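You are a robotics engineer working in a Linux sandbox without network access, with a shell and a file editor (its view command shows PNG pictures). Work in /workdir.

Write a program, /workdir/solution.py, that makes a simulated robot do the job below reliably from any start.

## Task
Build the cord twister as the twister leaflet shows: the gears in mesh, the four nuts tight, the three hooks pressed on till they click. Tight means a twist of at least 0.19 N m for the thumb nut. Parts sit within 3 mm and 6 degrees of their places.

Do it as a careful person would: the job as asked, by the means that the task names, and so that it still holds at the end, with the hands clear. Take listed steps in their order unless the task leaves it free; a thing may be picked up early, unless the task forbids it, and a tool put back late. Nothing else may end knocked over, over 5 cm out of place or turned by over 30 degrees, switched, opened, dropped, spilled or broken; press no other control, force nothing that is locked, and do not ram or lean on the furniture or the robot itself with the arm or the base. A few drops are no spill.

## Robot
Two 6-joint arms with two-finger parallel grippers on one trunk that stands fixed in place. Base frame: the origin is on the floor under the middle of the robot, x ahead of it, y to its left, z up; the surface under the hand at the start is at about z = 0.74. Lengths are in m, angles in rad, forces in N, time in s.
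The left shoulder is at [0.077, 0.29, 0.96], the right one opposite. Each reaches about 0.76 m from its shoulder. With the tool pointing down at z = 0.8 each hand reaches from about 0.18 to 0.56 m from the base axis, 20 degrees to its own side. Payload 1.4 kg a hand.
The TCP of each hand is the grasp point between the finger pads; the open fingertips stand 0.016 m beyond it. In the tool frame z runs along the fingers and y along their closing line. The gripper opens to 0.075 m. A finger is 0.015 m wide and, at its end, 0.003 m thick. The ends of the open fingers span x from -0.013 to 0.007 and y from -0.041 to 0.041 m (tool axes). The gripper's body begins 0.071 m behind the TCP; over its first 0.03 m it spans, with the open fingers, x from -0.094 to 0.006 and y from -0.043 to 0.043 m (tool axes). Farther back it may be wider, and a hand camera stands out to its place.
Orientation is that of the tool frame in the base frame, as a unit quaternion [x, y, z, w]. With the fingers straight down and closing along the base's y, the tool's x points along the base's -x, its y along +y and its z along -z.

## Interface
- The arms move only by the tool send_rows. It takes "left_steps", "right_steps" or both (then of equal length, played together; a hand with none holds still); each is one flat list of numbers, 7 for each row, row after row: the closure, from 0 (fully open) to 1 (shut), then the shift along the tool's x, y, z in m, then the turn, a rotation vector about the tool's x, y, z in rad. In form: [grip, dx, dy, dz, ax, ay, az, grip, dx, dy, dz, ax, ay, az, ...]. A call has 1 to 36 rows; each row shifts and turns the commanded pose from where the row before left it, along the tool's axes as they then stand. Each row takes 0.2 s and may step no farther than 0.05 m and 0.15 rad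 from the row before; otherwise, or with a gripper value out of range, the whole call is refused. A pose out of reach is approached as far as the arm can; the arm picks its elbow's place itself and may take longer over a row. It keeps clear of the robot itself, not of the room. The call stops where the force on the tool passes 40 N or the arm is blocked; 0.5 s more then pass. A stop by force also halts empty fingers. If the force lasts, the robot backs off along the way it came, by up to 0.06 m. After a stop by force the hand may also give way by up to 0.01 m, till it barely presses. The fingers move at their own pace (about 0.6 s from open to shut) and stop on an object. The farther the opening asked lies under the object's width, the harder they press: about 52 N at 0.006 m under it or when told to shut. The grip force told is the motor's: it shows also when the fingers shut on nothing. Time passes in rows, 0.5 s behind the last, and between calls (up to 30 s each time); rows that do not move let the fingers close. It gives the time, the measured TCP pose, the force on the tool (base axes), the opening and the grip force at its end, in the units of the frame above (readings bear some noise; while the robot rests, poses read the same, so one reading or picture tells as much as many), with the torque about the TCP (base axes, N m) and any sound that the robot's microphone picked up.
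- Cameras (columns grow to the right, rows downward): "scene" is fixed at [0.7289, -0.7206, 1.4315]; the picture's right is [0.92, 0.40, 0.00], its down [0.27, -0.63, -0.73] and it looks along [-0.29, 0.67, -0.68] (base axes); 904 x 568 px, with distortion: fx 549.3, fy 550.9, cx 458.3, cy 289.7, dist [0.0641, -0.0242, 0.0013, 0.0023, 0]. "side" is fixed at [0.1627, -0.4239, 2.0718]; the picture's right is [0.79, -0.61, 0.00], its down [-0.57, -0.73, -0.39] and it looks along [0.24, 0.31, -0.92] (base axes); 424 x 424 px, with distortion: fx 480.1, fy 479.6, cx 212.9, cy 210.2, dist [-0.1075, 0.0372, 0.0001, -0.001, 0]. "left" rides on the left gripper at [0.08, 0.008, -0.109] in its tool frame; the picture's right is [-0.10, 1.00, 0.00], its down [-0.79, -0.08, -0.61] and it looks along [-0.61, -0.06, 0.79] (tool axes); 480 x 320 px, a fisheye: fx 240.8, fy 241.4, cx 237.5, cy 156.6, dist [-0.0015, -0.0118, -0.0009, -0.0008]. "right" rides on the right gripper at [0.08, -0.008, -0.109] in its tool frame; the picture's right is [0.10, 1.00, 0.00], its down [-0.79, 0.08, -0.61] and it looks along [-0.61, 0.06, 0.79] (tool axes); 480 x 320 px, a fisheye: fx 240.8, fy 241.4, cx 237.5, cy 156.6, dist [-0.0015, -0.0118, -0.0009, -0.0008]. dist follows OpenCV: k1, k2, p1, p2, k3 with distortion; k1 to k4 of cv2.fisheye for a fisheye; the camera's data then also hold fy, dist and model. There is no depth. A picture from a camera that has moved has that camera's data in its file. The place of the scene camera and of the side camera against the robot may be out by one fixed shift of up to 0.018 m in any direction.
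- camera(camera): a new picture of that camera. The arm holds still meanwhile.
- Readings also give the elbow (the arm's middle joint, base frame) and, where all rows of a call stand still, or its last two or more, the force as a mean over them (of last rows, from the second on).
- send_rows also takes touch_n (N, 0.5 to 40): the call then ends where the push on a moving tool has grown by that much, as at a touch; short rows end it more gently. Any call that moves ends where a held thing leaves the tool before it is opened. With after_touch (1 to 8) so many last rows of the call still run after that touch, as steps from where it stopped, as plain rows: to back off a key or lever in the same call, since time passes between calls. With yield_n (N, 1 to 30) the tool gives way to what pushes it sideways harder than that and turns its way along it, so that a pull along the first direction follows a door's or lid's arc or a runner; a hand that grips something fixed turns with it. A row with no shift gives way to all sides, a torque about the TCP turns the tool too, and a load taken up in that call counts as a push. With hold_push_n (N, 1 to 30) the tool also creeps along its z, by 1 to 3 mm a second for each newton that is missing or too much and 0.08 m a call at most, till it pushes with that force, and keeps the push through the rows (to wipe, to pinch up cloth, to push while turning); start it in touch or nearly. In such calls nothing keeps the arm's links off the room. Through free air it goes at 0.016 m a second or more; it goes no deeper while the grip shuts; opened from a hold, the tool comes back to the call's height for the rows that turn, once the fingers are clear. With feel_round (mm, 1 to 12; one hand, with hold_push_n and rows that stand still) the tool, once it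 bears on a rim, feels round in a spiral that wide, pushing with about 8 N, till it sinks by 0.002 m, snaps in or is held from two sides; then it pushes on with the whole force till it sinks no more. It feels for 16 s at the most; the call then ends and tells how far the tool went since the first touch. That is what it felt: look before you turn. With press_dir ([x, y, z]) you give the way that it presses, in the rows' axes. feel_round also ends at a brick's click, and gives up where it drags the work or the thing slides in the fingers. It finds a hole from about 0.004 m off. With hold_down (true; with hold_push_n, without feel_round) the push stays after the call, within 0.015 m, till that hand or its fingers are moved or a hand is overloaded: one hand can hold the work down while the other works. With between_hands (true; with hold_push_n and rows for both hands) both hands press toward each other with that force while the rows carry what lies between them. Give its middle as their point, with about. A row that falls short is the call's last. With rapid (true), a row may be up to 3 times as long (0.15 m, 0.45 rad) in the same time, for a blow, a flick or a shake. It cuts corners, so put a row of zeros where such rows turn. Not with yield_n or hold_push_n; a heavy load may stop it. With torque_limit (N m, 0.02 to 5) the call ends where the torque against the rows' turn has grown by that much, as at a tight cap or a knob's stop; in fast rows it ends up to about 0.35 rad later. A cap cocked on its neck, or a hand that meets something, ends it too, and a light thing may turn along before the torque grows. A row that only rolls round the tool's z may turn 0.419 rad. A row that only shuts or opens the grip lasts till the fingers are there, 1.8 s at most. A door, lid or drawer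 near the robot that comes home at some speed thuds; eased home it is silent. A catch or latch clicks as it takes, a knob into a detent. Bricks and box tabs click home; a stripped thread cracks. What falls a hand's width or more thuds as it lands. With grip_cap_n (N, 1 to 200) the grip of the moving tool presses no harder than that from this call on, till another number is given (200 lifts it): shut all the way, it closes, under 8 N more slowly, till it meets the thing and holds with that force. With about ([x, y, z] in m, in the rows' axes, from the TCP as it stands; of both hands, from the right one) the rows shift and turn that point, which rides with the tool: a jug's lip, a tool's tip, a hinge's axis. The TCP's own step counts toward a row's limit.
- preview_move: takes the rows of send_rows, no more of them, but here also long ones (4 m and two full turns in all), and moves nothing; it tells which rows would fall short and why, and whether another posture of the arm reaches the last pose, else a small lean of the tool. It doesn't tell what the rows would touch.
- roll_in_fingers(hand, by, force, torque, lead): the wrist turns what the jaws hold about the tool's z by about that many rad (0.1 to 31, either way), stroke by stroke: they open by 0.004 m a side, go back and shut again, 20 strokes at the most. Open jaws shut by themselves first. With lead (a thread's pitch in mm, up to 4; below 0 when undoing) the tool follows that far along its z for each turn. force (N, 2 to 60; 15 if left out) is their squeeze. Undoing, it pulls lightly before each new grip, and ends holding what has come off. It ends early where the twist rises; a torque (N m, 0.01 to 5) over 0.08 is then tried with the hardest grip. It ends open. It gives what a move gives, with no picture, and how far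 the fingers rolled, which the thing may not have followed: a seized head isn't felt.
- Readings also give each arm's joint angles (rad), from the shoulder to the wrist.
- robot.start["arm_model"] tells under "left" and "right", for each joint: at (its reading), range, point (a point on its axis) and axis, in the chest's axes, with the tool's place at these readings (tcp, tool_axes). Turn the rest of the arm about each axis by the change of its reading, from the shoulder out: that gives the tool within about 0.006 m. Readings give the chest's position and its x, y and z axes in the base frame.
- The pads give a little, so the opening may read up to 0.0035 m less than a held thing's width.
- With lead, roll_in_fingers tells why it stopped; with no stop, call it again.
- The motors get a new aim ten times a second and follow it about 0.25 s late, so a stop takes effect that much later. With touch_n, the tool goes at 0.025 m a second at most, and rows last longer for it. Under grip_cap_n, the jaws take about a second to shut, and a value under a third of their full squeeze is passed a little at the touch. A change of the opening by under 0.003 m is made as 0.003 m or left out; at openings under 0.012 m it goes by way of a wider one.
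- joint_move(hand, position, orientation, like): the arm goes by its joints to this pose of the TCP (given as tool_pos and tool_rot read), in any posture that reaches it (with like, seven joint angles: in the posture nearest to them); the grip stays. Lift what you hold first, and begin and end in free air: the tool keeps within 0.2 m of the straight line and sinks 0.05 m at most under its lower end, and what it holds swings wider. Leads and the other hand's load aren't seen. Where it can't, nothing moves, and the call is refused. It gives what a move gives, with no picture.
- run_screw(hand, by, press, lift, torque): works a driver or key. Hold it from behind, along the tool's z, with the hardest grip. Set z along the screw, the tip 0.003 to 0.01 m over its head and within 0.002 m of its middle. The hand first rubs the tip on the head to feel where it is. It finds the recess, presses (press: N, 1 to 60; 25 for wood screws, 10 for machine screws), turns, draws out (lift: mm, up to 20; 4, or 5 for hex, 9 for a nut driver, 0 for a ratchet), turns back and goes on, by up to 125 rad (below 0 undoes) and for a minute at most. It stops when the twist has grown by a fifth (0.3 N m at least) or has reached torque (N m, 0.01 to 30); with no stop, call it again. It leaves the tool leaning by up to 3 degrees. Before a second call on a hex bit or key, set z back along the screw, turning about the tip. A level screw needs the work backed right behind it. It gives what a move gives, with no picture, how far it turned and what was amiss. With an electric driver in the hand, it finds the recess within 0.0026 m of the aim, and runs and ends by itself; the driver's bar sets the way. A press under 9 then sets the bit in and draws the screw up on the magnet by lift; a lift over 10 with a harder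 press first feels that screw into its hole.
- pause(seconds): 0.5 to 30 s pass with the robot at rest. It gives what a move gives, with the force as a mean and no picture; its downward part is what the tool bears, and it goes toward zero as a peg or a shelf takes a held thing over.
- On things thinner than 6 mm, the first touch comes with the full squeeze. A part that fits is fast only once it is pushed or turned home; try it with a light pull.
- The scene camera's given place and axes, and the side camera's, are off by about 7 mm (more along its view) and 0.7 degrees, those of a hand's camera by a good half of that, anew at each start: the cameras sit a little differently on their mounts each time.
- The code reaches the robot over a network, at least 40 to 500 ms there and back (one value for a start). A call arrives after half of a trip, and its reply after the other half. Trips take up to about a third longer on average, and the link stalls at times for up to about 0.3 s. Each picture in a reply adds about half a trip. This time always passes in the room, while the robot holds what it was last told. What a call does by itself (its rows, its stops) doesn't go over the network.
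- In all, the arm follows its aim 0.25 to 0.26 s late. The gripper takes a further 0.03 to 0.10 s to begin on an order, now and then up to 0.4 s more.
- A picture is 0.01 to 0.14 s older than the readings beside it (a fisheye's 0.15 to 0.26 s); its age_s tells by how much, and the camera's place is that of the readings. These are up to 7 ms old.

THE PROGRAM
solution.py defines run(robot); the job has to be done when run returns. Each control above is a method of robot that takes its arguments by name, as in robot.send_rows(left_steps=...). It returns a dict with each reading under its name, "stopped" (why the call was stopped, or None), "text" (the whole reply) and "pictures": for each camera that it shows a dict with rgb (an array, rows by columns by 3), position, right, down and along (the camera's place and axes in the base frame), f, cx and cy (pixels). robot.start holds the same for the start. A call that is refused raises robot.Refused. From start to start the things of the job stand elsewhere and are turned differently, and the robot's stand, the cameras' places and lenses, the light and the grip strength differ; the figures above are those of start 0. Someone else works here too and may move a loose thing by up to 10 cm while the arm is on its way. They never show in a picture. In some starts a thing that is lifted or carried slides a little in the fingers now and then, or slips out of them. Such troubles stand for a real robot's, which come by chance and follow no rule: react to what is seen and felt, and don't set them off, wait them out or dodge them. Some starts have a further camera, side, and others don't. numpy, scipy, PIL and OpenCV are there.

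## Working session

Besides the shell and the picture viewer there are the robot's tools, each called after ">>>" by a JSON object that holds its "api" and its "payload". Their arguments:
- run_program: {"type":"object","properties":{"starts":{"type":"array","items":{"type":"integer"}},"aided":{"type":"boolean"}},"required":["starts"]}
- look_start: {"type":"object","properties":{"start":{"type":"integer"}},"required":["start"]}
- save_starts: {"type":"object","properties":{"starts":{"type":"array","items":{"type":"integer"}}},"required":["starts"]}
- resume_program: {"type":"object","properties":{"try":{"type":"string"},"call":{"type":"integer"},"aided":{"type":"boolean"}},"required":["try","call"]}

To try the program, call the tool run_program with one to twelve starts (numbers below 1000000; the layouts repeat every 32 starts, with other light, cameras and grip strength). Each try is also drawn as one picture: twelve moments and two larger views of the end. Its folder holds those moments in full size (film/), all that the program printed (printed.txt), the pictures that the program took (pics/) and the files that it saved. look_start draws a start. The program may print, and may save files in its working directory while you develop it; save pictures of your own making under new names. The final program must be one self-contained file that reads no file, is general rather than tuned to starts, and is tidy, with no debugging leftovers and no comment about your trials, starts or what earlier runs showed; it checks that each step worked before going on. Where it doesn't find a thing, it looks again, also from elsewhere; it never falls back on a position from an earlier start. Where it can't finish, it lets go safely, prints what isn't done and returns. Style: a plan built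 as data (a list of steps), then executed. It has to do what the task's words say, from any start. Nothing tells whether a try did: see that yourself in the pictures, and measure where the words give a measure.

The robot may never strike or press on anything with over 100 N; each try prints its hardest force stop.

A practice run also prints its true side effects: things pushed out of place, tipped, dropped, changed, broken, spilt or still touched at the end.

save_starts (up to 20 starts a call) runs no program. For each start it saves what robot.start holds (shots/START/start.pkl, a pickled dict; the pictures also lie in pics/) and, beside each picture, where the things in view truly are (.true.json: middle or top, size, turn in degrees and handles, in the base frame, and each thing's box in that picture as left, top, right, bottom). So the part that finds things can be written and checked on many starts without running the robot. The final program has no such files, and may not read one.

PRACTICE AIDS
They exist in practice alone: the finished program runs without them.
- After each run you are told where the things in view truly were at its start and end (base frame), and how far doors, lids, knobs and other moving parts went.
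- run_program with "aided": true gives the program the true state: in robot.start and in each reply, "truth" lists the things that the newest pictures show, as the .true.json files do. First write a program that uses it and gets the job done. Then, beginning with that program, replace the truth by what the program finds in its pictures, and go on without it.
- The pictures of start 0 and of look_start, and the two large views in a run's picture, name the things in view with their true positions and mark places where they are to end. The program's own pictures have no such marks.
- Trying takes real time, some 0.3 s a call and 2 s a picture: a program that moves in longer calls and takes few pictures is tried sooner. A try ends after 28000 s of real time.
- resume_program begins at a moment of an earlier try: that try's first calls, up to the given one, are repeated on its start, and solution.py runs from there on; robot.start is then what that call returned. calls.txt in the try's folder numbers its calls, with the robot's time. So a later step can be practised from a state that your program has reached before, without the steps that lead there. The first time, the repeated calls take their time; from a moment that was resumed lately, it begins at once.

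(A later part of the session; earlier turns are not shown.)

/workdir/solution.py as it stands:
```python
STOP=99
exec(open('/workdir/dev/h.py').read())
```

```bash
cd /workdir && cat src/j_find.py src/k_cell.py src/l_finder.py
```

```text
# ---------------------------------------------------------------- finding parts

CELL = 2 * MM
BENCH = np.array([(-244, -470), (240, 470)]) * MM


def tones(rgb):
    """Brightness (as a logarithm), yellowness and redness of colours."""
    red, green, blue = np.moveaxis(rgb, -1, 0)
    total = red + green + blue + 25
    return np.stack([np.log(total), (green - blue) / total, (red - green) / total], -1)


def blurred(image, sigma):
    return cv2.GaussianBlur(np.asarray(image, np.float32), (0, 0), sigma / CELL)


def bench_level(base, points):
    """The height of the mat or the table under the points."""
    local = apply(inverse(base.frame), points)[..., :2]
    return np.where(((local > MAT.low[:2]) & (local < MAT.high[:2])).all(-1), MAT_LEVEL, TABLE_LEVEL)


class Chart:
    """The bench as seen from above, merged from several shots, at a height over it.

    Its layers tell how much detail, darkness, yellow and red each cell has beyond the bench around it.
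    """

    def __init__(self, base, shots, screens, height):
        x, y = np.meshgrid(*[np.arange(low, high, CELL) for low, high in BENCH.T], indexing="ij")
        self.points = apply(base.frame, np.dstack([x, y, 0 * x]).reshape(-1, 3)).reshape(x.shape + (3,))
        self.points[..., 2] = bench_level(base, self.points) + height
        coarse = self.points[1::3, 1::3]
        total, self.weight = np.zeros(x.shape + (4,)), np.zeros(x.shape)
        for shot in shots:
            rays = coarse.reshape(-1, 3) - shot.eye
            behind = shot.eye + rays * (1 - height / rays[:, 2:])
            seen = shot.shows(behind, screens, grown=3 * MM) & (apply(inverse(base.frame), behind)[:, 0] > TABLE.low[0])
            seen = cv2.resize(np.float32(seen).reshape(coarse.shape[:2]), x.shape[::-1]) > 0.5
            if seen.any():
                rays = self.points - shot.eye
                weight = seen * np.clip(blurred(seen, 4 * MM) * 2.5 - 1.2, 0, 1) * rays[..., 2] ** 2 / (rays * rays).sum(-1) ** 2.5
                total += weight[..., None] * self.measure(tones(shot.sample(shot.pixels(self.points))), seen)
                self.weight += weight
        self.layer = dict(zip(("detail", "dark", "yellow", "red"), np.moveaxis(total, -1, 0) / (self.weight + 3)))

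    @staticmethod
    def measure(tone, seen):
        def mean(values, sigma):
            return blurred(values * seen[..., None], sigma) / (blurred(seen, sigma)[..., None] + 0.02)

        smooth = mean(tone, 3 * MM)
        across, down = np.gradient(tone[..., 0])
        xx, xy, yy = np.moveaxis(mean(np.dstack([across * across, across * down, down * down]), 5 * MM), -1, 0)
        detail = np.sqrt(np.maximum((xx + yy) / 2 - np.hypot((xx - yy) / 2, xy), 0))
        dark = mean(tone, 30 * MM)[..., 0] - smooth[..., 0]
        return np.dstack([detail, dark, smooth[..., 1:] - np.median(tone[seen][:, 1:], 0)])

    def places(self, kind):
        """Places that look like a part of the kind, the likeliest first."""
        layer, (size, least) = self.layer[kind.colour], LOOKS[kind.colour]
        if kind is LID:
            layer, size, least = np.minimum(layer, 0.1), 40 * MM, 0.04
        plain = np.clip(1.5 - np.hypot(self.layer["yellow"], self.layer["red"]) / 0.1, 0, 1)
        layer = blurred(layer * (plain if kind.colour in ("dark", "detail") else 1), size)
        top = cv2.dilate(layer, cv2.getStructuringElement(cv2.MORPH_ELLIPSE, (2 * int(20 * MM / CELL) + 1,) * 2))
        cells = np.argwhere((layer >= top) & (layer > least))
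        return [self.points[cell] for cell in sorted(map(tuple, cells), key=lambda cell: -layer[cell])]

    def cloth(self):
        """The blue-green cloth as a body, if it is on the chart."""
        teal = cv2.erode(np.uint8(self.layer["red"] < -0.1), np.ones((7, 7), np.uint8))
        count, labels, stats, _ = cv2.connectedComponentsWithStats(teal)
        if count < 2 or stats[1:, 4].max() < 100:
            return []
        rim = self.points[labels == 1 + stats[1:, 4].argmax()][:, :2] / MM
        return [Body(Shape(hulls=[[(x, y, z) for x, y in rim[ConvexHull(rim).vertices] for z in (0, 55)]]),
                     pose(place=TABLE_LEVEL * UP))]


# For each layer of the chart: the size of a part's mark on it, and the least height of that mark.
LOOKS = {"red": (12 * MM, 0.06), "yellow": (4 * MM, 0.07), "dark": (4 * MM, 0.3), "detail": (5 * MM, 0.03)}


def find_leaflet(base, shots):
    """The leaflet's body, from the step in brightness along its foot and its sides."""
    slope = unit(LEAFLET.corners[0][1] - LEAFLET.corners[0][0])
    foot = np.outer(np.linspace(-0.15, 0.15, 16), [0, 1, 0])
    sides = np.vstack([np.outer(np.linspace(0.02, 0.12, 6), slope) + [0, y, 0] for y in (-0.212, 0.212)])

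    def best(frames, edge, inward):
        total = 0
        for shot in shots:
            points = apply(frames, np.vstack([edge + 7 * MM * inward, edge - 7 * MM * inward])).reshape(-1, 3)
            light = tones(shot.sample(shot.pixels(points).reshape(len(frames), -1, 2)))[..., 0].reshape(len(frames), 2, -1)
            seen = shot.shows(points).reshape(light.shape).all(1)
            total = total + (np.clip(light[:, 0] - light[:, 1], -0.4, 0.4) * seen).sum(1)
        return frames[total.argmax()]

    ahead, yaw = grid(np.arange(-34, 50, 3) * MM, np.radians(np.arange(-10, 11, 2)))
    frame = best(base.frame @ pose(about("z", yaw), LEAFLET_PLACE + np.outer(ahead, [1, 0, 0])), foot, slope)
    along = frame @ pose(place=np.outer(np.arange(-60, 61, 3) * MM, [0, 1, 0]))
    return Body(LEAFLET, best(along, sides, -np.sign(sides) * [0, 1, 0]))


def attitudes(tilt):
    """Rotations that give a part's axis the tilt (in degrees), with headings all round."""
    count = 1 + int(22 * abs(np.sin(tilt * DEG)))
    return about("z", np.arange(count) * 2 * np.pi / count) @ about("y", tilt * DEG)


def colour_fits(kind, shot, body):
    """Whether the picture has the kind's colour where the body is."""
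    inner = apply(body.frame, 0.3 * body.shape.middle + 0.7 * body.shape.skin)
    around = body.middle + ring_marks(0, 0, 0, body.shape.radius + 8 * MM, 4 * MM)[:, :3]
    light, yellow, red = np.moveaxis(tones(shot.sample(shot.pixels(inner)))
                                     - np.median(tones(shot.sample(shot.pixels(around))), 0), -1, 0)
    share = {"red": red > 0.1, "yellow": (yellow > 0.05) & (red < 2 * yellow), "dark": light < -0.5,
             "detail": (np.hypot(yellow, red) < 0.1) & (light > -0.9)}[kind.colour].mean()
    return share > 0.4


def follow(kind, body, shots, others):
    """The body after matching it in the shots, which may disagree a little, and how well it fits them."""
    for shot in shots + shots:
        body = track(Body(body.shape, body.frame, body.doubt + spread(3 * MM, 1 * DEG)), shot, others)[0]
    scores = [track(Body(body.shape, body.frame, spread(3 * MM, 0.5 * DEG)), shot, others)[1] for shot in shots]
    return body, np.mean(scores) * any(colour_fits(kind, shot, body) for shot in shots)


def identify(kind, place, level, shots, others):
    """The pose of a part of the kind that rests on the level near the place, and how well it fits the shots."""
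    shape = kind.shape
    doubt = spread(np.array([1, 1, 0.3]) * np.clip(0.3 * shape.radius, 6 * MM, 12 * MM), 7 * DEG)
    others = [b for b in others if b.distance(place[None], 0.15)[0] < 0.15]

    def rough(frame):
        return sum(shot.slide(Body(shape, frame, doubt), others)[1] for shot in shots)

    guesses = []
    for tilt in kind.tilts + kind.leans:
        frames, flaw = [laid_on(shape, axes, np.r_[place[:2], level]) for axes in attitudes(tilt)], 0.04 * (tilt in kind.leans)
        scores = np.array([rough(frame) for frame in frames]) - 2 * flaw
        guesses += [(score + (score == scores.max() and not flaw), frame, flaw) for score, frame in zip(scores, frames)]
    guesses = [guess[1:] for guess in sorted(guesses, key=lambda guess: -guess[0])[:10]]
    count = {0: 1, 1: 60 if kind is LID else 8}.get(kind.teeth, 3)
    twists = pose(about("z", np.arange(count) * 2 * np.pi / max(kind.teeth, 1) / count))
    results = []
    for frame, flaw in guesses:
        for twisted in sorted(frame @ twists, key=rough, reverse=True)[:max(1, 6 // len(guesses))]:
            body, score = follow(kind, Body(shape, twisted, doubt), shots, others)
            results.append((body, score - flaw))
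    return max(results, key=lambda result: result[1])

# ---------------------------------------------------------------- the work cell

class Cell:
    """The two hands and what is known about the bench. level is the height that the hands travel and look above."""

    def __init__(self, robot):
        self.robot = robot
        self.hands = [Hand(robot, "left"), Hand(robot, "right")]
        self.fixtures = [Body(STAND, pose()), Body(TABLE, pose(place=(0.4, 0, PLATE_LEVEL)))]
        self.base, self.parts, self.survey = None, [], []
        self.level = HIGH_LEVEL

    def obstacles(self, hand, skip=()):
        other = self.hands[hand is self.hands[0]]
        idle = Body(IDLE_HAND, self.rest_pose(other))
        return [b for b in self.fixtures + self.parts + [idle] if not any(b is s for s in skip)]

    def others(self, *skip):
        """The bodies on the bench that may hide something."""
        return [b for b in self.fixtures[3:] + self.parts if not any(b is s for s in skip)]

    def rest_pose(self, hand):
        return pose(tool_axes(0.5 * np.sign(hand.arm.root[1]), 0), hand.arm.root * [0, 1.42, 0] + [0.28, 0, 0.98])

    def travel(self, hand, goal, rest=2):
        """Takes the hand through free air to the goal, with the other one out of the way."""
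        other = self.hands[hand is self.hands[0]]
        if np.linalg.norm(difference(other.aim, self.rest_pose(other))[:3]) > 0.02:
            self.park(other)
        self.move(hand, goal, rest)

    def park(self, hand):
        self.move(hand, self.rest_pose(hand), 1)

    def move(self, hand, goal, rest):
        for patience in (1, 2, 3):
            path = route(hand, hand.aim, hand.within_reach(goal), self.obstacles(hand), self.level)
            if path is None:
                raise Trouble(f"the {hand.side} hand finds no free way")
            stopped = hand.play(path, rest=rest)
            if not stopped and lengths(np.array([hand.frame, hand.aim]), 5 * MM, 1.1 * DEG)[0] < patience:
                return
            if stopped not in (None, "out of reach"):
                break
            hand.anchor()
        raise Trouble(f"the {hand.side} hand did not get to its place: {stopped or 'it lags behind'}")

    def look_from(self, hand, frame):
        self.travel(hand, frame, rest=3)
        return hand.look()

    def overview(self, stations):
        """Pictures of the bench from camera stations (x, y on the hand's own side, tilt)."""
        shots = []
        for hand in self.hands:
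            for x, y, tilt in stations:
                eye = np.array([x, y * np.sign(hand.arm.root[1]), 1.06])
                axes = tool_axes(0.3 * heading(eye - hand.arm.root), tilt * DEG)
                shots.append(self.look_from(hand, pose(axes, eye - axes @ hand.mount[:3, 3])))
        self.survey += shots
        return shots

    def set_base(self, base):
        self.base = base
        self.fixtures[1:] = [Body(shape, base.frame) for shape in (TABLE, MAT, STOPS, RACK, RAILS)]
        self.fixtures += [base, Body(LEAFLET, base.frame @ pose(place=LEAFLET_PLACE - [30 * MM, 0, 0]))]

    def find_station(self):
        """Finds the base and calibrates both arms on it."""
        for hand in self.hands:
            hand.anchor()
        for stations in OVERVIEWS:
            found = [body for body in map(find_base, self.overview(stations)) if body]
            if found:
                break
        else:
            raise Trouble("the base is nowhere to be seen")
        self.set_base(consensus(found))
        views = [self.base_views(hand) for hand in self.hands[::-1]][::-1]
        base, misses = calibrate(self.hands, views, consensus([body for seen in views for _, body in seen]))
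        if np.median(misses) > 8:
            raise Trouble("the views of the base do not agree")
        self.set_base(base)
        for shot in self.survey:
            shot.hand.place_shot(shot)
        self.fixtures[-1] = find_leaflet(base, self.survey)

    def base_views(self, hand, count=8):
        """Sightings of the base from postures that differ as much as they can."""
        frames, sights, distances = viewpoints(hand, self.base.frame[:3, 3], np.arange(0.21, 0.46, 0.04))
        balls = hand.balls(OPENING)
        cost = np.where(lowest_point(balls, frames) > HIGH_LEVEL + 0.015, view_costs(sights, distances, 60 * DEG), np.inf)
        frames = frames[np.argsort(cost)[:max(60, np.sum(cost < cost.min() + 1.6))]]
        frames = frames[clearance(balls, frames, self.obstacles(hand)) > 35 * MM]
        joints, chosen = hand.joints(frames), [0]
        while len(chosen) < min(2 * count, len(frames)):
            apart = np.linalg.norm((joints[:, None] - joints[chosen]) * [2, 1, 1, 1, 1, 0.5], axis=2)
            chosen.append(int(apart.min(1).argmax()))
        seen = []
        for k in sorted(chosen[:count], key=lambda k: joints[k, 5]) + chosen[count:]:
            if len(seen) < count:
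                self.survey.append(self.look_from(hand, frames[k]))
                body = find_base(self.survey[-1])
                seen += [(self.survey[-1], body)] if body else []
        if len(seen) < 4:
            raise Trouble(f"the {hand.side} camera does not make out the base")
        return seen

    def look_at(self, target, distance, elevation=55, unlike=(), skip=()):
        """A picture of the target from a clear viewpoint, at about the distance and elevation asked for.

        unlike are earlier shots whose line of sight is to be avoided, and skip bodies that may hide the target.
        """
        options = []
        probes = target + box(*np.array([(-10, -10, -2), (10, 10, 6)]) * MM)
        for hand in self.hands:
            frames, sights, distances = viewpoints(hand, target, distance + np.arange(0, 0.3, 0.03), sides=(-20, 0, 20))
            balls, bodies = hand.balls(OPENING, hand.load), self.obstacles(hand)
            cost = view_costs(sights, distances, elevation * DEG) + 0.15 * abs(hand.joints(frames) - hand.joints(hand.aim)).sum(1)
            for shot in unlike:
                cost += 3 * np.clip(1 - np.arccos(np.clip(sights @ unit(target - shot.eye), -1, 1)) / (40 * DEG), 0, 1)
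            order = np.argsort(np.where(lowest_point(balls, frames) > self.level, cost, np.inf))[:600]
            screens = [b for b in self.others(*skip) if b.distance(target[None], 0.1)[0] < 0.1]
            free = (k for piece in np.array_split(order, 10) if len(piece)
                    for k in piece[clearance(balls, frames[piece], bodies) > 18 * MM])
            for k in itertools.islice(free, 60):
                hidden = np.any([b.hides(target - distances[k] * sights[k], probes) for b in screens], 0)
                options.append((cost[k] + 6 * np.mean(hidden), hand, frames[k]))
                if not np.any(hidden):
                    break
        if not options:
            raise Trouble("no camera can be brought to look there")
        _, hand, frame = min(options, key=lambda option: option[0])
        return self.look_from(hand, frame)


LOW_LEVEL, HIGH_LEVEL = 0.806, 0.85
IDLE_HAND = Shape(hulls=[box((-110, -50, -290), (20, 50, 16)), box((0, -25, -130), (100, 25, -90))])
OVERVIEWS = [[(0.22, 0.38, -12), (0.40, 0.40, 12), (0.40, 0.12, 12), (0.22, 0.12, -12)],
             [(0.25, 0.25, -10), (0.33, 0.50, 0), (0.46, 0.27, 22), (0.33, 0.02, 5)]]


# ---------------------------------------------------------------- taking stock

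SWEEP = [(-170, 300), (100, 300), (140, 170), (140, 50), (-170, 80), (-170, -80), (140, -50), (140, -170), (20, -330),
         (-170, -320)]
LEAST_FIT, GOOD_FIT = 0.3, 0.43


class Finder(Cell):
    """Finds the loose parts: first their places on a chart of the bench, then their poses from close by."""

    def missing(self, kind):
        known = self.parts + [hand.part for hand in self.hands if hand.part]
        return kind.count - sum(part.kind is kind for part in known)

    def beware(self):
        """Keeps the hands above the height that the parts not yet found may have."""
        self.level = HIGH_LEVEL if self.missing(DRIVE) or self.missing(PINION) else LOW_LEVEL

    def on_bench(self, places, z):
        return apply(self.base.frame, np.c_[places, np.full(len(places), z)] * MM)

    def sweep(self, targets, elevation):
        return [self.look_at(target, 0.24, elevation) for target in targets]

    def take_stock(self):
        self.beware()
        self.survey += self.sweep(self.on_bench(SWEEP, -30), 75)
        self.fixtures += Chart(self.base, self.survey, self.others(), 20 * MM).cloth()
        for kind in KINDS:
            homes = self.on_bench(RACK_HOLES, 0) if kind is PINION else []
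            self.search(kind, self.survey, homes)
        self.survey = []
        for kind in KINDS:
            self.find_again(kind)

    def find_again(self, kind, place=None):
        """Finds the missing parts of the kind, around the place or else anywhere on the bench."""
        self.beware()
        if place is not None:
            self.search(kind, self.sweep(place + 70 * MM * ring_marks(0, 0, 0, 1)[::3, :3], 70))
        for elevation in (75, 55):
            if self.missing(kind):
                self.search(kind, self.sweep(self.on_bench(SWEEP + [(0, 0)], -30), elevation))
        if self.missing(kind):
            raise Trouble(f"a {kind.name} is nowhere to be seen")

    def search(self, kind, shots, homes=()):
        for home in homes:
            self.examine(kind, home)
        if self.missing(kind):
            screens = [body for body in self.fixtures[:1] + self.others() if (kind, body.shape) != (LID, RAILS)]
            chart = Chart(self.base, shots, screens, kind.height)
            for place in chart.places(kind)[:self.missing(kind) + 3]:
                taken = any(np.linalg.norm(part.middle[:2] - place[:2]) < 16 * MM for part in self.parts)
                if self.missing(kind) and not taken:
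                    self.examine(kind, place)

    def supports(self, kind, place):
        """The heights of what a part of the kind may rest on at the place, the likeliest first."""
        if kind is PINION and np.linalg.norm((self.on_bench(RACK_HOLES, 0) - place)[:, :2], axis=1).min() < 10 * MM:
            return [PLATE_LEVEL - 4 * MM]
        levels = [PLATE_LEVEL + RAILS.high[2]] if kind is LID else []
        for body in self.fixtures + self.parts:
            if body.shape in (TABLE, MAT, RACK, BASE, COVER):
                slab, local = body.shape.corners[0], apply(inverse(body.frame), place)
                if np.all((local > slab.min(0))[:2] & (local < slab.max(0))[:2]):
                    levels.append(body.frame[2, 3] + slab[:, 2].max())
        return sorted(levels or [TABLE_LEVEL], reverse=True)[:1 + (kind is LID)]

    def examine(self, kind, place, last=None):
        """Looks at the place from two sides, and notes the part of the kind there. last is a frame it may have."""
        levels = self.supports(kind, place)
        target = np.r_[place[:2], levels[0] + kind.height]
        distance, shots = max(0.16, 0.11 + 1.5 * kind.shape.radius), []
        guesses = [] if last is None else [last]
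        for count in (2, 3):
            while len(shots) < count:
                shots.append(self.look_at(target, distance, unlike=shots))
            found = [follow(kind, Body(kind.shape, frame, spread(4 * MM, 5 * DEG)), shots, self.others()) for frame in guesses]
            for level in levels:
                if all(score < GOOD_FIT for _, score in found[len(guesses):]):
                    found.append(identify(kind, np.r_[target[:2], level + kind.height], level, shots, self.others()))
            body, score = max(found, key=lambda entry: entry[1])
            if not 0.6 * LEAST_FIT < score < GOOD_FIT:
                break
            guesses, target = [body.frame], body.middle
        if score < LEAST_FIT or any(np.linalg.norm(part.middle - body.middle) < 10 * MM for part in self.parts):
            return False
        self.parts.append(self.settled(kind, body))
        self.beware()
        return True

    def settled(self, kind, body):
        """The part at the body's pose, laid on what bears it."""
        axis, frame, lean = body.frame[:3, 2], body.frame, 4 * DEG
        tilt = min(np.radians(kind.tilts), key=lambda tilt: abs(tilt - np.arccos(axis[2])))
        if abs(tilt - np.arccos(axis[2])) < 7 * DEG:
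            flat = np.r_[np.sin(tilt) * unit(axis[:2]), np.cos(tilt)]
            frame, lean = swung(frame, body.middle, align(axis, flat)), 0.7 * DEG
        skin = apply(frame, kind.shape.skin)
        feet = skin if lean > DEG else [np.r_[apply(frame, kind.core)[:2], skin[:, 2].min()]]
        sink = [min(foot[2] - np.array(self.supports(kind, foot)), key=abs) for foot in feet]
        spin = np.outer(frame[:3, 2], frame[:3, 2]) * (5 * DEG) ** 2
        doubt = spread(np.array([3, 3, 3.5]) * MM, [lean, lean, 3 * DEG]) + block_diag(np.zeros((3, 3)), spin)
        return Part(kind, shifted(frame, -min(sink) * (abs(min(sink)) < 8 * MM) * UP), doubt)

    def look_anew(self, part):
        """Finds a part that may have moved."""
        self.parts.remove(part)
        self.beware()
        if not self.examine(part.kind, part.middle, part.frame):
            self.find_again(part.kind, part.middle)
```

```bash
cd /workdir && cat src/m_handle.py src/n_build.py src/z_plan.py
```

```text
# ---------------------------------------------------------------- picking up and setting down

def carried(tool, old, new, teeth=0):
    """The tool pose that stands to a round part at the frame new as it stood to it at the frame old."""
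    rotation = turn(align(old[:3, 2], new[:3, 2]))
    if teeth:
        spin = heading(new[:3, :3].T @ rotation @ old[:3, 0])
        rotation = turn(-wrap(spin, 2 * np.pi / teeth) * new[:3, 2]) @ rotation
    return pose(rotation, new[:3, 3] - rotation @ old[:3, 3]) @ tool


class Handler(Finder):
    """Picks parts up and sets them down, watching them with the hand cameras."""

    def pick(self, part, move):
        hand, kind = move.hand, part.kind

        def grasp(body):
            return carried(move.pick, part.frame, body.frame, kind.teeth * kind.meshes)

        hand.gap = move.width + SPARE_GAP
        self.travel(hand, shifted(move.pick, HOVER * move.pick_way), rest=3)
        seen, score, _ = track(part, hand.look(), self.others(part))
        if score > LEAST_FIT and np.linalg.norm((seen.middle - part.middle)[:2]) > 8 * MM:
            self.parts[self.parts.index(part)] = self.settled(kind, seen)
            raise Trouble(f"the {kind.name} lies elsewhere than it seemed to")
        part.unsure = True
        if score < LEAST_FIT:
            raise Trouble(f"the {kind.name} is not where it was")
        hand.exit = shifted(grasp(seen), HOVER * move.pick_way)
        for steps in ((33, 26, 19, 14), (9, 4, 0)):
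            hand.go([shifted(grasp(seen), s * MM * move.pick_way) for s in steps], rest=3)
            closer, score, share = track(Body(part.shape, seen.frame, seen.doubt + spread(0.6 * MM, 0.2 * DEG)),
                                         hand.look(), self.others(part))
            if score < 0.6 * LEAST_FIT and share > 0.4:
                raise Trouble(f"the {kind.name} is not between the fingers")
            seen = closer if score > LEAST_FIT else seen
        hand.settle(grasp(seen), 1.2 * MM, 2)
        before = inverse(hand.frame) @ seen.frame
        hand.set_gap(0, rest=2, grip_cap_n=7)
        hand.set_gap(0, rest=2, grip_cap_n=200)
        if abs(hand.width + 1.5 * MM - move.width) > 3 * MM:
            found = hand.width
            hand.set_gap(max(move.width, found) + SPARE_GAP)
            raise Trouble(f"the fingers closed to {found / MM:.0f} mm on the {kind.name}")
        self.take(hand, part, before)
        load = hand.balls(hand.width, hand.load)[len(hand.balls(hand.width)):]
        lifts = shifted(hand.aim, np.outer([35, 50, 65], UP) * MM)
        hand.exit = lifts[np.argmax(clearance(load, lifts, self.others()) > 3 * MM)]
        hand.withdraw()
        self.inspect(hand, hand.look())

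    def take(self, hand, part, frame):
        """Notes the part as held. The pads centre it and bring its axis into their plane."""
        axis = frame[:3, 2] * [1, 0, 1]
        nearest = frame[:3, 3] - frame[:3, 2] * (frame[:3, 3] @ frame[:3, 2])
        frame = shifted(swung(frame, nearest, align(frame[:3, 2], axis)), [0, -nearest[1], 0])
        spin = np.outer(unit(axis), unit(axis)) * ((3 if part.kind.teeth else 20) * DEG) ** 2
        doubt = spread(np.array([0.8, 0.3, 0.8]) * MM, np.array([0.5, 1.5, 0.5]) * DEG)
        hand.load = Body(part.shape, frame, doubt + block_diag(np.zeros((3, 3)), spin))
        hand.part, hand.grip = part, hand.width
        self.parts.remove(part)

    def inspect(self, hand, shot):
        """Brings the pose of the held part up to date; it may have slid or turned between the pads."""
        if hand.width < hand.grip - 4 * MM:
            raise Trouble(f"the {hand.part.kind.name} has slipped from the fingers")
        load, view = hand.load, shot.from_tool()
        others = [Body(b.shape, inverse(shot.tool) @ b.frame) for b in self.others()]
        steady = spread(np.array([0.3, 0.05, 0.3]) * MM, 0.3 * DEG)
        best, score, _ = track(Body(load.shape, load.frame, load.doubt + steady), view, others)
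        loose = spread(np.array([3, 0.1, 3]) * MM, np.array([1, 5, 1]) * DEG)
        for angle in np.radians([0, -10, 10, -22, 22]):
            slid = Body(load.shape, swung(load.frame, 5 * MM * UP, [0, angle, 0]), load.doubt + loose)
            body, slid_score, _ = track(slid, view, others)
            if slid_score > score + 0.06:
                best, score = body, slid_score
        if score > 0.8 * LEAST_FIT:
            hand.load = best

    def let_go(self, hand, way):
        """Opens the fingers and leaves the part along the way."""
        part = hand.part
        part.frame, part.unsure = hand.frame @ hand.load.frame, True
        hand.load = hand.part = None
        self.parts.append(part)
        hand.exit = shifted(hand.aim, HOVER * way)
        hand.set_gap(hand.grip + 1.5 * MM + SPARE_GAP, rest=1)
        hand.withdraw()

    def set_down(self, hand, tool, way):
        """Lowers the part to where the tool pose has it, till the bench bears it."""
        self.travel(hand, shifted(tool, 14 * MM * UP))
        hand.exit = hand.aim
        hand.lower(tool[2, 3] - 14 * MM)
        hand.ease()
        self.let_go(hand, way)

    def free_spots(self, *skip):
        """Roomy places on the mat: the handiest one for each hand, and for both."""
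        x, y = grid(np.arange(-175, 100, 12), np.arange(-290, 291, 12))
        points = self.on_bench(np.c_[x, y], -30)
        room = np.min([body.distance(points + 12 * MM * UP, 0.12) for body in self.others(*skip)], 0)
        strain = np.array([abs(np.linalg.norm((points - hand.arm.root)[:, :2], axis=1) - 0.4) for hand in self.hands])
        costs = [reach / 0.1 + 4 * (1 - room / 0.12) ** 2 + 9 * (room < 35 * MM) for reach in (*strain, strain.max(0))]
        spots = []
        for cost in costs:
            if all(np.linalg.norm(points[cost.argmin()] - spot) > 30 * MM for spot in spots):
                spots.append(points[cost.argmin()])
        return spots

    def put_away(self, hand):
        """Sets the held part down on a free spot, in whatever way the hand can."""
        kind, spots = hand.part.kind, self.free_spots()
        gentle = [frame for spot in spots for frame in resting_frames(kind, spot)[0]]
        turns = about("z", np.radians(np.arange(0, 360, 20))) @ tool_axes(0, np.radians([[0], [25], [50]]))
        anyhow = [laid_on(kind.shape, axes, spot) for spot in spots for axes in turns.reshape(-1, 3, 3) @ hand.load.frame[:3, :3]]
        for frames in (gentle, anyhow):
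            stances = Stances([hand], kind, np.array(frames), inverse(hand.load.frame)[None], np.array([hand.grip]))
            stances.check(np.arange(len(stances.cost)), self.obstacles)
            if np.isfinite(stances.cost).any():
                best = stances.cost.argmin()
                return self.set_down(hand, stances.tools[best], stances.ways[best])
        raise Trouble(f"there is no place to set the {kind.name} down")

    def free_hands(self):
        """Brings both hands into free air with nothing in them."""
        for hand in self.hands:
            if hand.part and hand.width < hand.grip - 4 * MM:
                self.let_go(hand, UP)
            hand.withdraw()
            if hand.part:
                self.inspect(hand, hand.look())
                self.put_away(hand)

    def regain(self):
        """Frees the hands and finds every part that is missing or may have moved."""
        self.free_hands()
        for part in [part for part in self.parts if part.unsure]:
            self.look_anew(part)
        for kind in KINDS:
            self.find_again(kind)


# ---------------------------------------------------------------- assembly

class Seat:
    """Where a part belongs, in mm: its origin in the base's axes, how far above that it meets its mate, and how much
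    of that way is screwed."""

    def __init__(self, kind, x, y, z, depth, thread=0):
        self.kind, self.place, self.depth, self.thread = kind, np.array([x, y, z]) * MM, depth * MM, thread * MM


# Rounds of offsets (mm) at which a part is tried on its mate; before each round the hand looks again.
TAPS = [[(0, 0)] * 2] + [[(0, 0)] + list(ring_marks(0, 0, 0, reach, 9)[first::2, :2])
                         for reach, first in ((0.9, 0), (1.5, 1), (2.3, 0), (1.2, 1))]
PITCH = 1 * MM
TIGHT = 0.3
# The springs of the joints, in N m per rad.
SPRINGS = np.array([200, 550, 200, 12, 12, 12.0])


class Builder(Handler):
    """Fits the parts to their seats."""

    def fitted(self, kind):
        return [part for part in self.parts if part.kind is kind and part.seat]

    def sight_base(self, shot):
        """The base's frame as this shot shows it."""
        hand = shot.hand
        held = [Body(hand.load.shape, shot.tool @ hand.load.frame)] if hand.load else []
        guess = Body(BASE, self.base.frame, spread(2 * MM, 0.4 * DEG))
        body, score, _ = track(guess, shot, self.others(self.base) + held)
        return body.frame if score > LEAST_FIT else self.base.frame

    def seat_frame(self, seat, base):
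        """The frame of a seated part; a small gear is turned so that its teeth fall between the drive gear's."""
        spin = 0.0
        if seat.kind is PINION:
            side, drive = heading(seat.place), heading((inverse(self.base.frame) @ self.fitted(DRIVE)[0].frame)[:3, 0])
            spin = side + np.pi + (side - drive) * DRIVE.teeth / PINION.teeth + np.pi / PINION.teeth
        return base @ pose(about("z", spin), seat.place)

    def gauge(self, part, seat, shot):
        """How far the shot shows the part above its seat, and None if not on the seat's axis. Notes its pose."""
        base = self.sight_base(shot)
        spin = about("z", heading((inverse(self.base.frame) @ part.frame)[:3, 0]))
        doubt = spread(np.array([0.4, 0.4, 2.5]) * MM, np.array([0.7, 0.7, 4]) * DEG)
        tries = [track(Body(part.shape, base @ pose(spin, seat.place + height * UP), doubt), shot, self.others(part))
                 for height in np.array([0, 5, 10]) * MM]
        body, score, _ = max(tries, key=lambda found: found[1])
        if score < LEAST_FIT:
            return None
        part.frame = self.base.frame @ inverse(base) @ body.frame
        return (inverse(base) @ body.frame)[2, 3] - seat.place[2]

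    def is_seated(self, part, seat, shots, high):
        """Whether the part stands on the seat's axis, less than high above it. Looks again before it says no."""
        for count in range(1, 4):
            if len(shots) < count:
                shots.append(self.look_at(part.middle, 0.11 + 1.5 * max(part.shape.radius, 0.04), unlike=shots, skip=[part]))
            height = self.gauge(part, seat, shots[-1])
            if height is not None and -2.5 * MM < height < high + 2.2 * MM:
                part.seat, part.unsure = seat, False
                return True
        return False

    def choose(self, seat):
        """The part that is easiest to bring to the seat, and its next move."""
        kind = seat.kind
        goal = shifted(self.seat_frame(seat, self.base.frame), seat.thread * UP)
        goals = [(goal, 0)] + [(shifted(goal, 12 * MM * UP), 0.4)] * (kind is SLEEVE)
        loose = sorted((part for part in self.parts if part.kind is kind and not part.seat),
                       key=lambda part: np.linalg.norm(part.middle - goal[:3, 3]))
        options = []
        for regrasp, good_enough in ((False, 3), (True, 7)):
            for part in loose:
                move = plan_move(self.hands, part, goals, self.free_spots(part) if regrasp else [],
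                                 lambda hand: self.obstacles(hand, [part]))
                options += [(move.cost, part, move)] if move else []
                if move and move.cost < good_enough:
                    break
            if any(cost < good_enough + 2 for cost, _, _ in options):
                break
        if not options:
            raise Trouble(f"no hand can bring a {kind.name} to its place")
        return min(options, key=lambda option: option[0])[1:]

    def fit(self, seat):
        """Brings a part to the seat, by way of free spots if it has to be taken anew."""
        middle = apply(self.seat_frame(seat, self.base.frame), seat.kind.shape.middle)
        for part in self.parts:
            if part.kind is seat.kind and np.linalg.norm(part.middle - middle) < 12 * MM:
                if part.seat or self.is_seated(part, seat, [], seat.thread):
                    return
        for _ in range(4):
            part, move = self.choose(seat)
            self.pick(part, move)
            if move.final:
                return self.insert(move, seat)
            hand = move.hand
            self.set_down(hand, carried(move.put, move.put @ hand.load.frame, move.goal), move.put_way)
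            self.look_anew(part)
        raise Trouble(f"the {seat.kind.name} does not come to lie so that it can be fitted")

    def line_up(self, hand, seat, tool, height):
        """Holds the part at the height above the seat, on its axis. Gives the tool pose that would seat it."""
        kind = seat.kind
        for _ in range(4):
            shot = hand.look()
            self.inspect(hand, shot)
            if kind is PINION:
                self.gauge(self.fitted(DRIVE)[0], self.fitted(DRIVE)[0].seat, shot)
            goal = self.seat_frame(seat, self.sight_base(shot))
            tool = carried(tool, tool @ hand.load.frame, goal, kind.teeth * kind.meshes)
            self.check_room(hand, shifted(tool, min(seat.depth, 12 * MM) * UP))
            miss = difference(shifted(tool, height * UP), hand.frame)
            hand.settle(shifted(tool, height * UP), 1.5 * MM, 2)
            if np.linalg.norm(miss[:3]) < 5 * MM and np.linalg.norm(miss[3:]) < 2 * DEG:
                break
        return tool

    def check_room(self, hand, tool):
        if hand.margin(tool) < 0 or clearance(hand.balls(hand.width), tool[None], self.obstacles(hand))[0] < -2 * MM:
            raise Trouble(f"the {hand.part.kind.name} sits askew in the fingers")

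    def insert(self, move, seat):
        hand, part, kind = move.hand, move.hand.part, seat.kind
        if move.goal[2, 2] < 0:
            hand.load.frame = flipped(hand.load.frame, kind)
        goal = self.seat_frame(seat, self.base.frame)
        tool = carried(move.put, move.put @ hand.load.frame, goal, kind.teeth * kind.meshes)
        self.check_room(hand, shifted(tool, min(seat.depth, 12 * MM) * UP))
        self.travel(hand, shifted(tool, (seat.depth + 12 * MM) * UP), rest=3)
        rest = max(move.goal[2, 3] - goal[2, 3], 0) if move.goal[2, 2] > 0 else 12 * MM
        for offsets in TAPS:
            tool = self.line_up(hand, seat, tool, seat.depth + 11 * MM)
            hand.exit = hand.aim
            if self.enter(hand, seat, tool, offsets):
                if self.press_on(hand, tool) if kind is STRAND_HOOK else self.slide_on(hand, seat, tool, rest):
                    break
            hand.withdraw()
        else:
            raise Trouble(f"the {kind.name} does not go into its place")
        self.let_go(hand, move.put_way)
        if not self.is_seated(part, seat, [hand.look()], seat.thread):
            raise Trouble(f"the {kind.name} is not in its place")

    def enter(self, hand, seat, tool, offsets):
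        """Taps the part on its mate, at the offsets from where it seems to fit, till it sinks in."""
        rim, above = shifted(tool, seat.depth * UP), hand.aim
        for count, offset in enumerate(offsets):
            if count:
                hand.go([shifted(above, np.r_[offset, 0] * MM)], rest=1, stride=8 * MM)
            if not hand.lower(rim[2, 3] - 4.5 * MM, line=shifted(rim, np.r_[offset, 1.5] * MM)):
                return True
        return False

    def slide_on(self, hand, seat, tool, rest):
        """Lowers the part along its mate till it is at the height rest over the seat. Tells whether it got there."""
        floor = tool[2, 3] + rest
        for reach in (0, 1, 1.7, 2.5):
            if reach:
                self.jiggle(hand, reach * MM, 5 * DEG * reach * (seat.kind is PINION))
            if not hand.lower(floor + 10 * MM, 7 * MM):
                hand.lower(floor - 3 * MM)
            if np.linalg.norm(difference(hand.frame @ hand.load.frame, tool @ hand.load.frame)[:2]) > 5 * MM:
                break
            if hand.frame[2, 3] < floor + 3.5 * MM:
                hand.ease()
                return True
        return False

    def jiggle(self, hand, reach, twist):
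        """Moves the held part round in a small circle and turns it to and fro, without easing off."""
        aim, centre = hand.aim, (hand.frame @ hand.load.frame)[:3, 3]
        hand.go([shifted(swung(aim, centre, twist * np.sin(angle) * UP), reach * np.r_[np.cos(angle), np.sin(angle), 0])
                 for angle in np.linspace(0, 2 * np.pi, 13)] + [aim], rest=2)

    def press_on(self, hand, tool):
        """Presses the hook on with a growing force that is kept upright, till it clicks. Tells whether it did."""
        hand.lower(tool[2, 3] + 2 * MM)
        start = hand.frame
        origin = (start @ hand.load.frame)[:3, 3]
        clicked = False
        for push in (4, 6, 8, 10, 12, 14, 16, 18, 20, 22, 24, 26, 28, 30):
            mouth = (hand.frame @ hand.load.frame)[:3, 3]
            lack = push * UP + 1000 * (mouth - origin) * [1, 1, 0] - hand.force
            joints = hand.joints(hand.frame)
            _, slope = jacobian(lambda s: (hand.frame_at(joints + s) @ hand.load.frame)[:3, 3], np.zeros(6))
            aim = hand.frame_at(hand.joints(hand.aim) - slope.T @ (lack * [0.6, 0.6, 0.8]) / SPRINGS)
            stopped = hand.play([swung(aim, mouth, 0.7 * difference(start, hand.frame)[3:])], rest=2, stride=0.01, twist=0.04)
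            clicked = any(sound in hand.reply["text"] for sound in ("snap", "click"))
            if clicked or stopped:
                break
        hand.ease()
        return clicked

    def plan_strokes(self, nut):
        """The hand, its grasp of the nut and the headings between which it can turn that the farthest."""
        yaws = np.radians(np.arange(180, -181, -5))
        frames = pose(about("z", yaws), nut.frame[:3, 3])
        low = shifted(frames, (self.seat_frame(nut.seat, self.base.frame)[2, 3] - nut.frame[2, 3]) * UP)
        options = []
        for hand in self.hands:
            for grasp, flaw in zip(THUMB_NUT.grasps, THUMB_NUT.flaws):
                if grasp[2, 2] < -0.3 and grasp[2, 0] < 0.3:
                    free = np.minimum(hand.margin(low @ grasp), hand.margin(shifted(frames @ grasp, 20 * MM * UP))) > 0.05
                    options.append((stroke_cost(yaws[longest_run(free)], grasp, flaw), hand, grasp, flaw, free))
        best = (np.inf,)
        for cost, hand, grasp, flaw, free in sorted(options, key=lambda option: option[0]):
            if cost >= best[0]:
                break
            balls, bodies = hand.balls(THUMB_NUT.widths[0] + SPARE_GAP), self.obstacles(hand, [nut])
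            free[free] = clearance(balls, low[free] @ grasp, bodies) > 2 * MM
            span = yaws[longest_run(free)]
            span = span[max(0, (len(span) - 25) // 2):][:25]
            best = min(best, (stroke_cost(span, grasp, flaw), hand, grasp, span), key=lambda option: option[0])
        if np.isinf(best[0]):
            raise Trouble("no hand can turn the nut")
        return best[1], best[2], best[3][0], best[3][-1]

    def tighten(self, seat):
        """Runs the nut down stroke by stroke, and then turns it slowly till it is tight."""
        self.fit(seat)
        nut = next(part for part in self.parts if part.seat is seat)
        hand, grasp, first, last = self.plan_strokes(nut)
        width = THUMB_NUT.widths[0]
        wide, light, firm = width + 9 * MM, width - 3 * MM, width - 4.6 * MM
        hand.gap = wide
        self.travel(hand, pose(about("z", (first + last) / 2), nut.frame[:3, 3] + 20 * MM * UP) @ grasp, rest=3)
        hand.exit, shot = hand.aim, hand.look()
        height = self.gauge(nut, seat, shot)
        if height is None:
            nut.seat, nut.unsure = None, True
            raise Trouble("the nut is not on its stud")
        place, height = apply(self.sight_base(shot), seat.place), np.clip(height, 0, seat.thread)

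        def tools(start, end):
            yaws = np.linspace(start, end, 2 + int(abs(end - start) / 0.135))[1:]
            return list(pose(about("z", yaws), place + height * UP) @ grasp)

        def twist():
            return hand.torque[2] + np.cross(hand.frame[:3, 3] - place, hand.force)[2]

        def take_anew(yaw):
            hand.set_gap(wide)
            hand.go(tools(yaw, first), rest=1)

        hand.go(tools((first + last) / 2, (first + last) / 2), stride=6 * MM)
        take_anew((first + last) / 2)
        for _ in range(int(10 * 2 * np.pi / (first - last))):
            hand.set_gap(light)
            stopped = hand.play(tools(first, last), rest=1, torque_limit=0.2)
            yaw = first + wrap(heading((hand.frame @ inverse(grasp))[:3, 0]) - first)
            height = max(height - PITCH * (first - yaw) / (2 * np.pi), 0)
            take_anew(yaw)
            if stopped:
                hand.set_gap(firm, rest=1)
                twists = []
                for yaw in np.arange(first - 4 * DEG, max(last, first - 34 * DEG), -4 * DEG):
                    hand.go(tools(yaw, yaw), rest=2)
                    twists.append(twist())
                    if len(twists) > 2 and min(twists[-3:]) > TIGHT:
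                        hand.set_gap(wide, rest=1)
                        hand.exit = shifted(hand.aim, 30 * MM * UP)
                        hand.withdraw()
                        if self.is_seated(nut, seat, [hand.look()], 0):
                            return
                        raise Trouble("the nut binds before it is down")
                take_anew(yaw)
        hand.exit = shifted(hand.aim, 30 * MM * UP)
        raise Trouble("the nut does not come tight")


def longest_run(flags):
    """The slice of the longest run of true flags."""
    edges = np.flatnonzero(np.diff(np.r_[0, flags, 0])).reshape(-1, 2)
    return slice(*max(edges, key=lambda run: run[1] - run[0], default=(0, 0)))


def stroke_cost(yaws, grasp, flaw):
    if len(yaws) < 5:
        return np.inf
    return 2.1 / min(yaws[0] - yaws[-1], 2.1) + 2 * (1 + grasp[2, 2]) + 2 * flaw


# ---------------------------------------------------------------- the plan

def make_plan():
    """The steps in the leaflet's order, each as its name, the Builder's method and that method's arguments."""
    plan = [("find the base", Builder.find_station), ("find the parts", Builder.take_stock),
            ("set the drive gear in", Builder.fit, Seat(DRIVE, 0, 0, -21.8, 34))]
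    plan += [(f"mesh small gear {n}", Builder.fit, Seat(PINION, x, y, 0.5, 11.7)) for n, (x, y) in enumerate(BUSHES[1:], 1)]
    plan += [(f"slide spacer {n} on", Builder.fit, Seat(SLEEVE, x, y, 0, STUD_TOP)) for n, (x, y) in enumerate(STUDS, 1)]
    plan += [("put the cover on", Builder.fit, Seat(LID, 0, 0, 35.5, 18.8))]
    for n, (x, y) in enumerate(STUDS, 1):
        seat = Seat(THUMB_NUT, x, y, 39.7, 14.6, thread=6.2)
        plan += [(f"set nut {n} on", Builder.fit, seat), (f"tighten nut {n}", Builder.tighten, seat)]
    plan += [(f"press hook {n} on", Builder.fit, Seat(STRAND_HOOK, x, y, 43.5, 9.5)) for n, (x, y) in enumerate(BUSHES[1:], 1)]
    return plan


def carry_out(builder, name, action, *arguments):
    """Does one step; after any trouble it frees the hands, looks anew and tries again. Tells whether it is done."""
    for attempt in range(6):
        try:
            if attempt and builder.base:
                builder.regain()
            action(builder, *arguments)
            return True
        except (Trouble, builder.robot.Refused) as trouble:
            print(f"{name}: {trouble}")
    return False


def clear_hands(builder):
    builder.free_hands()
    for hand in builder.hands:
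        builder.park(hand)


def run(robot):
    builder, plan = Builder(robot), make_plan()
    while plan and carry_out(builder, *plan[0]):
        plan.pop(0)
    carry_out(builder, "clear the hands", clear_hands)
    print("Not done: " + ", ".join(step[0] for step in plan) if plan else "The cord twister is built.")
```

```bash
cd /workdir && cat dev/rt.py dev/off.py dev/ed.py dev/chk.py mont.py; ls runs | tail -20; ls start0/pics
```

```text
# dev runtime: exec'd by the dev solution.py
import glob,sys,pickle,os,time,types,traceback
sys.path[:0]=['/workdir']
_src=''.join(open(f).read() for f in sorted(glob.glob('/workdir/src/*.py')))
open('program.py','w').write(_src)
M=types.ModuleType('prog');sys.modules['prog']=M
exec(compile(_src,os.path.abspath('program.py'),'exec'),M.__dict__)
globals().update({k:v for k,v in M.__dict__.items() if not k.startswith('__')})
np.set_printoptions(precision=4,suppress=True,linewidth=200)
_log=open('log.txt','a')
def say(*a): print(*a,file=_log,flush=True)
def mm(v,n=1): return (np.asarray(v)*1e3).round(n)
def dg(v,n=1): return np.degrees(v).round(n)
def pdiff(a,b): d=difference(a,b);return f'{mm(d[:3])}mm {dg(d[3:])}deg'
class Spy:
    def __init__(s,robot,calls=0):
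        s.r=robot;s.start=robot.start;s.Refused=robot.Refused;s.n=calls;s.truth={};s.last_truth=robot.start.get('truth');s.verbose=True
    def __getstate__(s): return {'n':s.n}
    def __getattr__(s,name):
        if name.startswith('__') or name=='r': raise AttributeError(name)
        def call(**kw):
            r=getattr(s.r,name)(**kw);s.n+=1
            if r.get('truth') is not None: s.last_truth=r['truth']
            if name=='camera': say(f'#{s.n} camera',kw['camera'])
            else:
                h='left' if 'left_steps' in kw or kw.get('hand')=='left' else 'right'
                o={k:(np.round(v,3).tolist() if not isinstance(v,(str,bool)) else v) for k,v in kw.items() if not k.endswith('_steps')}
                extra=[l for l in r['text'].split('\n') if not l.startswith(('left_','right_','time','chest','truth')) and l.strip() and 'joints allow' not in l]
                say(f"#{s.n} t={r['time']:.1f} {name[:9]} {h[0]} {len(kw.get(h+'_steps',[]))//7} {o or ''} p={mm(r[h+'_tool_pos'])} F={r[h+'_contact_force']} T={r[h+'_ft_torque']} w={r[h+'_grip_width']*1e3:.1f} g={r[h+'_gripper_force']}",' | '.join(extra)[:400])
            return r
        return call
def _shot_get(s):
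    d=dict(s.__dict__);[d.pop(k,None) for k in('image','slant','grain')];return d
def _shot_set(s,d):
    s.__dict__.update(d);s.prepare()
M.Shot.__getstate__=_shot_get;M.Shot.__setstate__=_shot_set
class _P(pickle.Pickler):
    def persistent_id(s,o):
        if isinstance(o,Spy): return 'robot'
        if isinstance(o,(M.Shape,getattr(M,'Kind',M.Shape))):
            for k,v in M.__dict__.items():
                if v is o: return k
def dump(o,f): _P(open(f,'wb')).dump(o)
def undump(f,robot=None):
    class U(pickle.Unpickler):
        def persistent_load(s,k): return robot if k=='robot' else M.__dict__[k]
    return U(open(f,'rb')).load()
def checkpoint(cell,name):
    dump(cell,f'cp_{name}.pkl');say(f'== checkpoint {name} call {cell.robot.n}')
def draw(shot,bodies,z=3,others=(),centre=None,half=60,gamma=1):
    im=cv2.resize(shot.rgb[:,:,::-1],None,fx=z,fy=z,interpolation=cv2.INTER_CUBIC)
    if gamma!=1: im=(255*(im/255.)**gamma).astype(np.uint8)
    for k,b in enumerate(bodies):
        for u in shot.outline(b,others)[1]: cv2.circle(im,tuple(int(round(x)) for x in (u+.5)*z-.5),1,[(255,0,255),(0,255,255),(255,255,0)][k%3],-1)
    if centre is not None:
        u=shot.pixels(centre) if len(centre)==3 else np.array(centre,float)
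        im=cv2.getRectSubPix(im,(int(2*half*z),int(2*half*z)),tuple(np.clip(np.round(u*z),0,np.array(im.shape[1::-1])-1)))
    return im
from mont import mont
KINDS_BY={'drive gear':DRIVE,'small gear':PINION,'spacer':SLEEVE,'thumb nut':THUMB_NUT,'strand hook':STRAND_HOOK,'gear cover':LID}
_track=M.track;TRACKS=[]
def _tr(body,shot,others=(),*a,**k):
    b,sc,sh=_track(body,shot,others,*a,**k)
    if VERBOSE[0]:
        name=[k for k,v in M.__dict__.items() if v is body.shape];name=name[0] if name else '?'
        n=len(TRACKS);TRACKS.append(0)
        say(f'    track{n} {name} sc {sc:.2f} sh {sh:.2f} moved {pdiff(b.frame,body.frame)} sd {mm(np.sqrt(np.diag(b.doubt))[:3])} at {mm(b.frame[:3,3])}')
        if VERBOSE[0]>1:
            os.makedirs('ov',exist_ok=True);half=min(200,int(max(body.shape.radius*1.3,.03)*240/np.linalg.norm(b.middle-shot.eye)))
            z=max(2,int(round(150/half)));im=draw(shot,[b],z,others,centre=b.middle,half=half,gamma=.75)
            cv2.imwrite(f'ov/{n:03d}.jpg',im)
    return b,sc,sh
VERBOSE=[0];M.track=_tr
def seed_truth(cell,T):
    for t in T:
        k=KINDS_BY[t['name']];R=about('z',np.radians(t['yaw']+(90 if k is LID else 0)))@about('y',np.radians(t['tilt']))
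        cell.parts.append(Part(k,pose(R,np.array(t['centre'])-R@k.shape.middle),spread([.003,.003,.001],np.radians([.3,.3,3]))))
def seat_frame(cell,x,y,z): return cell.base.frame@pose(place=np.array([x,y,z])*MM)
def klog(hand):
    q=hand.arm.joints(hand.reading);dq=hand.arm.joints(hand.command)-q
    _,J=jacobian(lambda s:difference(hand.arm.forward(q+s),hand.arm.forward(q)),np.zeros(6))
    tau=J.T@np.r_[hand.force,hand.reply[hand.side+'_ft_torque']]
    print(*dq,*tau,file=open('k.txt','a'))
import os;os.makedirs('/tmp/w',exist_ok=True);os.chdir('/tmp/w')
exec(open('/workdir/dev/rt.py').read())
def upright_crop(s,c,half,n=200,gamma=.75):
    w=unit(c-s.eye);r=unit(np.cross(w,UP));d=np.cross(w,r)
    xs=np.linspace(-half,half,n);Y,X=np.meshgrid(xs,xs,indexing='ij')
    im=s.sample(s.pixels(c+X[...,None]*r+Y[...,None]*d),s.rgb,cv2.INTER_CUBIC)[:,:,::-1].copy()
    im=(255*(im/255.)**gamma).astype(np.uint8)
    cv2.putText(im,'%d'%np.degrees(np.arcsin(-w[2])),(2,12),0,.4,(0,255,255));return im
import sys
def sub(f,old,new):
    p='/workdir/src/'+[x for x in __import__('os').listdir('/workdir/src') if x.startswith(f)][0] if len(f)==1 else '/workdir/'+f
    s=open(p).read()
    if s.count(old)!=1: print('!!! FAILED',f,s.count(old),old[:70]);return
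    open(p,'w').write(s.replace(old,new))
def cut(f,start,end,new):
    p='/workdir/src/'+[x for x in __import__('os').listdir('/workdir/src') if x.startswith(f)][0] if len(f)==1 else '/workdir/'+f
    s=open(p).read()
    if s.count(start)!=1: print('!!! FAILED',f,s.count(start),start[:70]);return
    i=s.index(start);j=s.index(end,i+1) if end else len(s)
    open(p,'w').write(s[:i]+new+s[j:])
# crude undefined-name / unused check
import ast,glob,builtins,sys
src=''.join(open(f).read() for f in sorted(glob.glob('/workdir/src/*.py')))
t=ast.parse(src);bound=set(dir(builtins));used={}
for n in ast.walk(t):
    if isinstance(n,(ast.FunctionDef,ast.ClassDef)): bound.add(n.name)
    elif isinstance(n,ast.arg): bound.add(n.arg)
    elif isinstance(n,ast.alias): bound.add((n.asname or n.name).split('.')[0])
    elif isinstance(n,ast.ExceptHandler) and n.name: bound.add(n.name)
    elif isinstance(n,ast.Name):
        if isinstance(n.ctx,ast.Store): bound.add(n.id)
        else: used[n.id]=n.lineno
attrs={n.attr for n in ast.walk(t) if isinstance(n,ast.Attribute) and isinstance(n.ctx,ast.Load)}
print('undefined',{k:v for k,v in used.items() if k not in bound})
defs={n.name for n in ast.walk(t) if isinstance(n,(ast.FunctionDef,ast.ClassDef))}|{x.id for n in t.body if isinstance(n,ast.Assign) for tt in n.targets for x in ast.walk(tt) if isinstance(x,ast.Name)}
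print('unused',[d for d in defs if d not in used and d not in attrs and not d.startswith('__') and d!='run'])
st={n.attr for n in ast.walk(t) if isinstance(n,ast.Attribute) and isinstance(n.ctx,ast.Store)}
print('self.x undefined',{n.attr for n in ast.walk(t) if isinstance(n,ast.Attribute) and isinstance(n.value,ast.Name) and n.value.id in('self','hand','part','seat','kind','move','builder') and n.attr not in st|defs})
print('attrs unused',st-attrs)
print('long',[i+1 for i,l in enumerate(src.split('\n')) if len(l)>125],'lines',src.count('\n'))
import sys,cv2,numpy as np
def mont(ims,cols,out,scale=1):
    if scale>10: ims=[cv2.resize(i,None,fx=scale/max(i.shape[:2]),fy=scale/max(i.shape[:2]),interpolation=cv2.INTER_AREA) for i in ims]
    else: ims=[cv2.resize(i,None,fx=scale,fy=scale,interpolation=cv2.INTER_CUBIC if scale>1 else cv2.INTER_AREA) for i in ims]
    h=max(i.shape[0] for i in ims);w=max(i.shape[1] for i in ims)
    rows=(len(ims)+cols-1)//cols
    M=np.zeros((rows*h,cols*w,3),np.uint8)
    for k,i in enumerate(ims): M[k//cols*h:k//cols*h+i.shape[0],k%cols*w:k%cols*w+i.shape[1]]=i
    cv2.imwrite(out,M)
if __name__=='__main__':
    ims=[]
    for f in sys.argv[3:]:
        i=cv2.imread(f)
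        if not f.endswith('.jpg'): cv2.putText(i,f.split('/')[-1][:-4],(3,14),0,.5,(0,255,255),1)
        ims.append(i)
    mont(ims,int(sys.argv[1]),'/workdir/v/m.png',float(sys.argv[2]))
026_start24
026_start26
026_start27
026_start6
027_start26
028_start0
028_start5
029_start0
029_start10
029_start13
029_start16
029_start5
029_start9
030_start13
031_start0
031_start10
031_start13
031_start16
031_start5
031_start9
000_left.json
000_left.png
000_right.json
000_right.png
000_scene.json
000_scene.png
000_side.json
000_side.png
```

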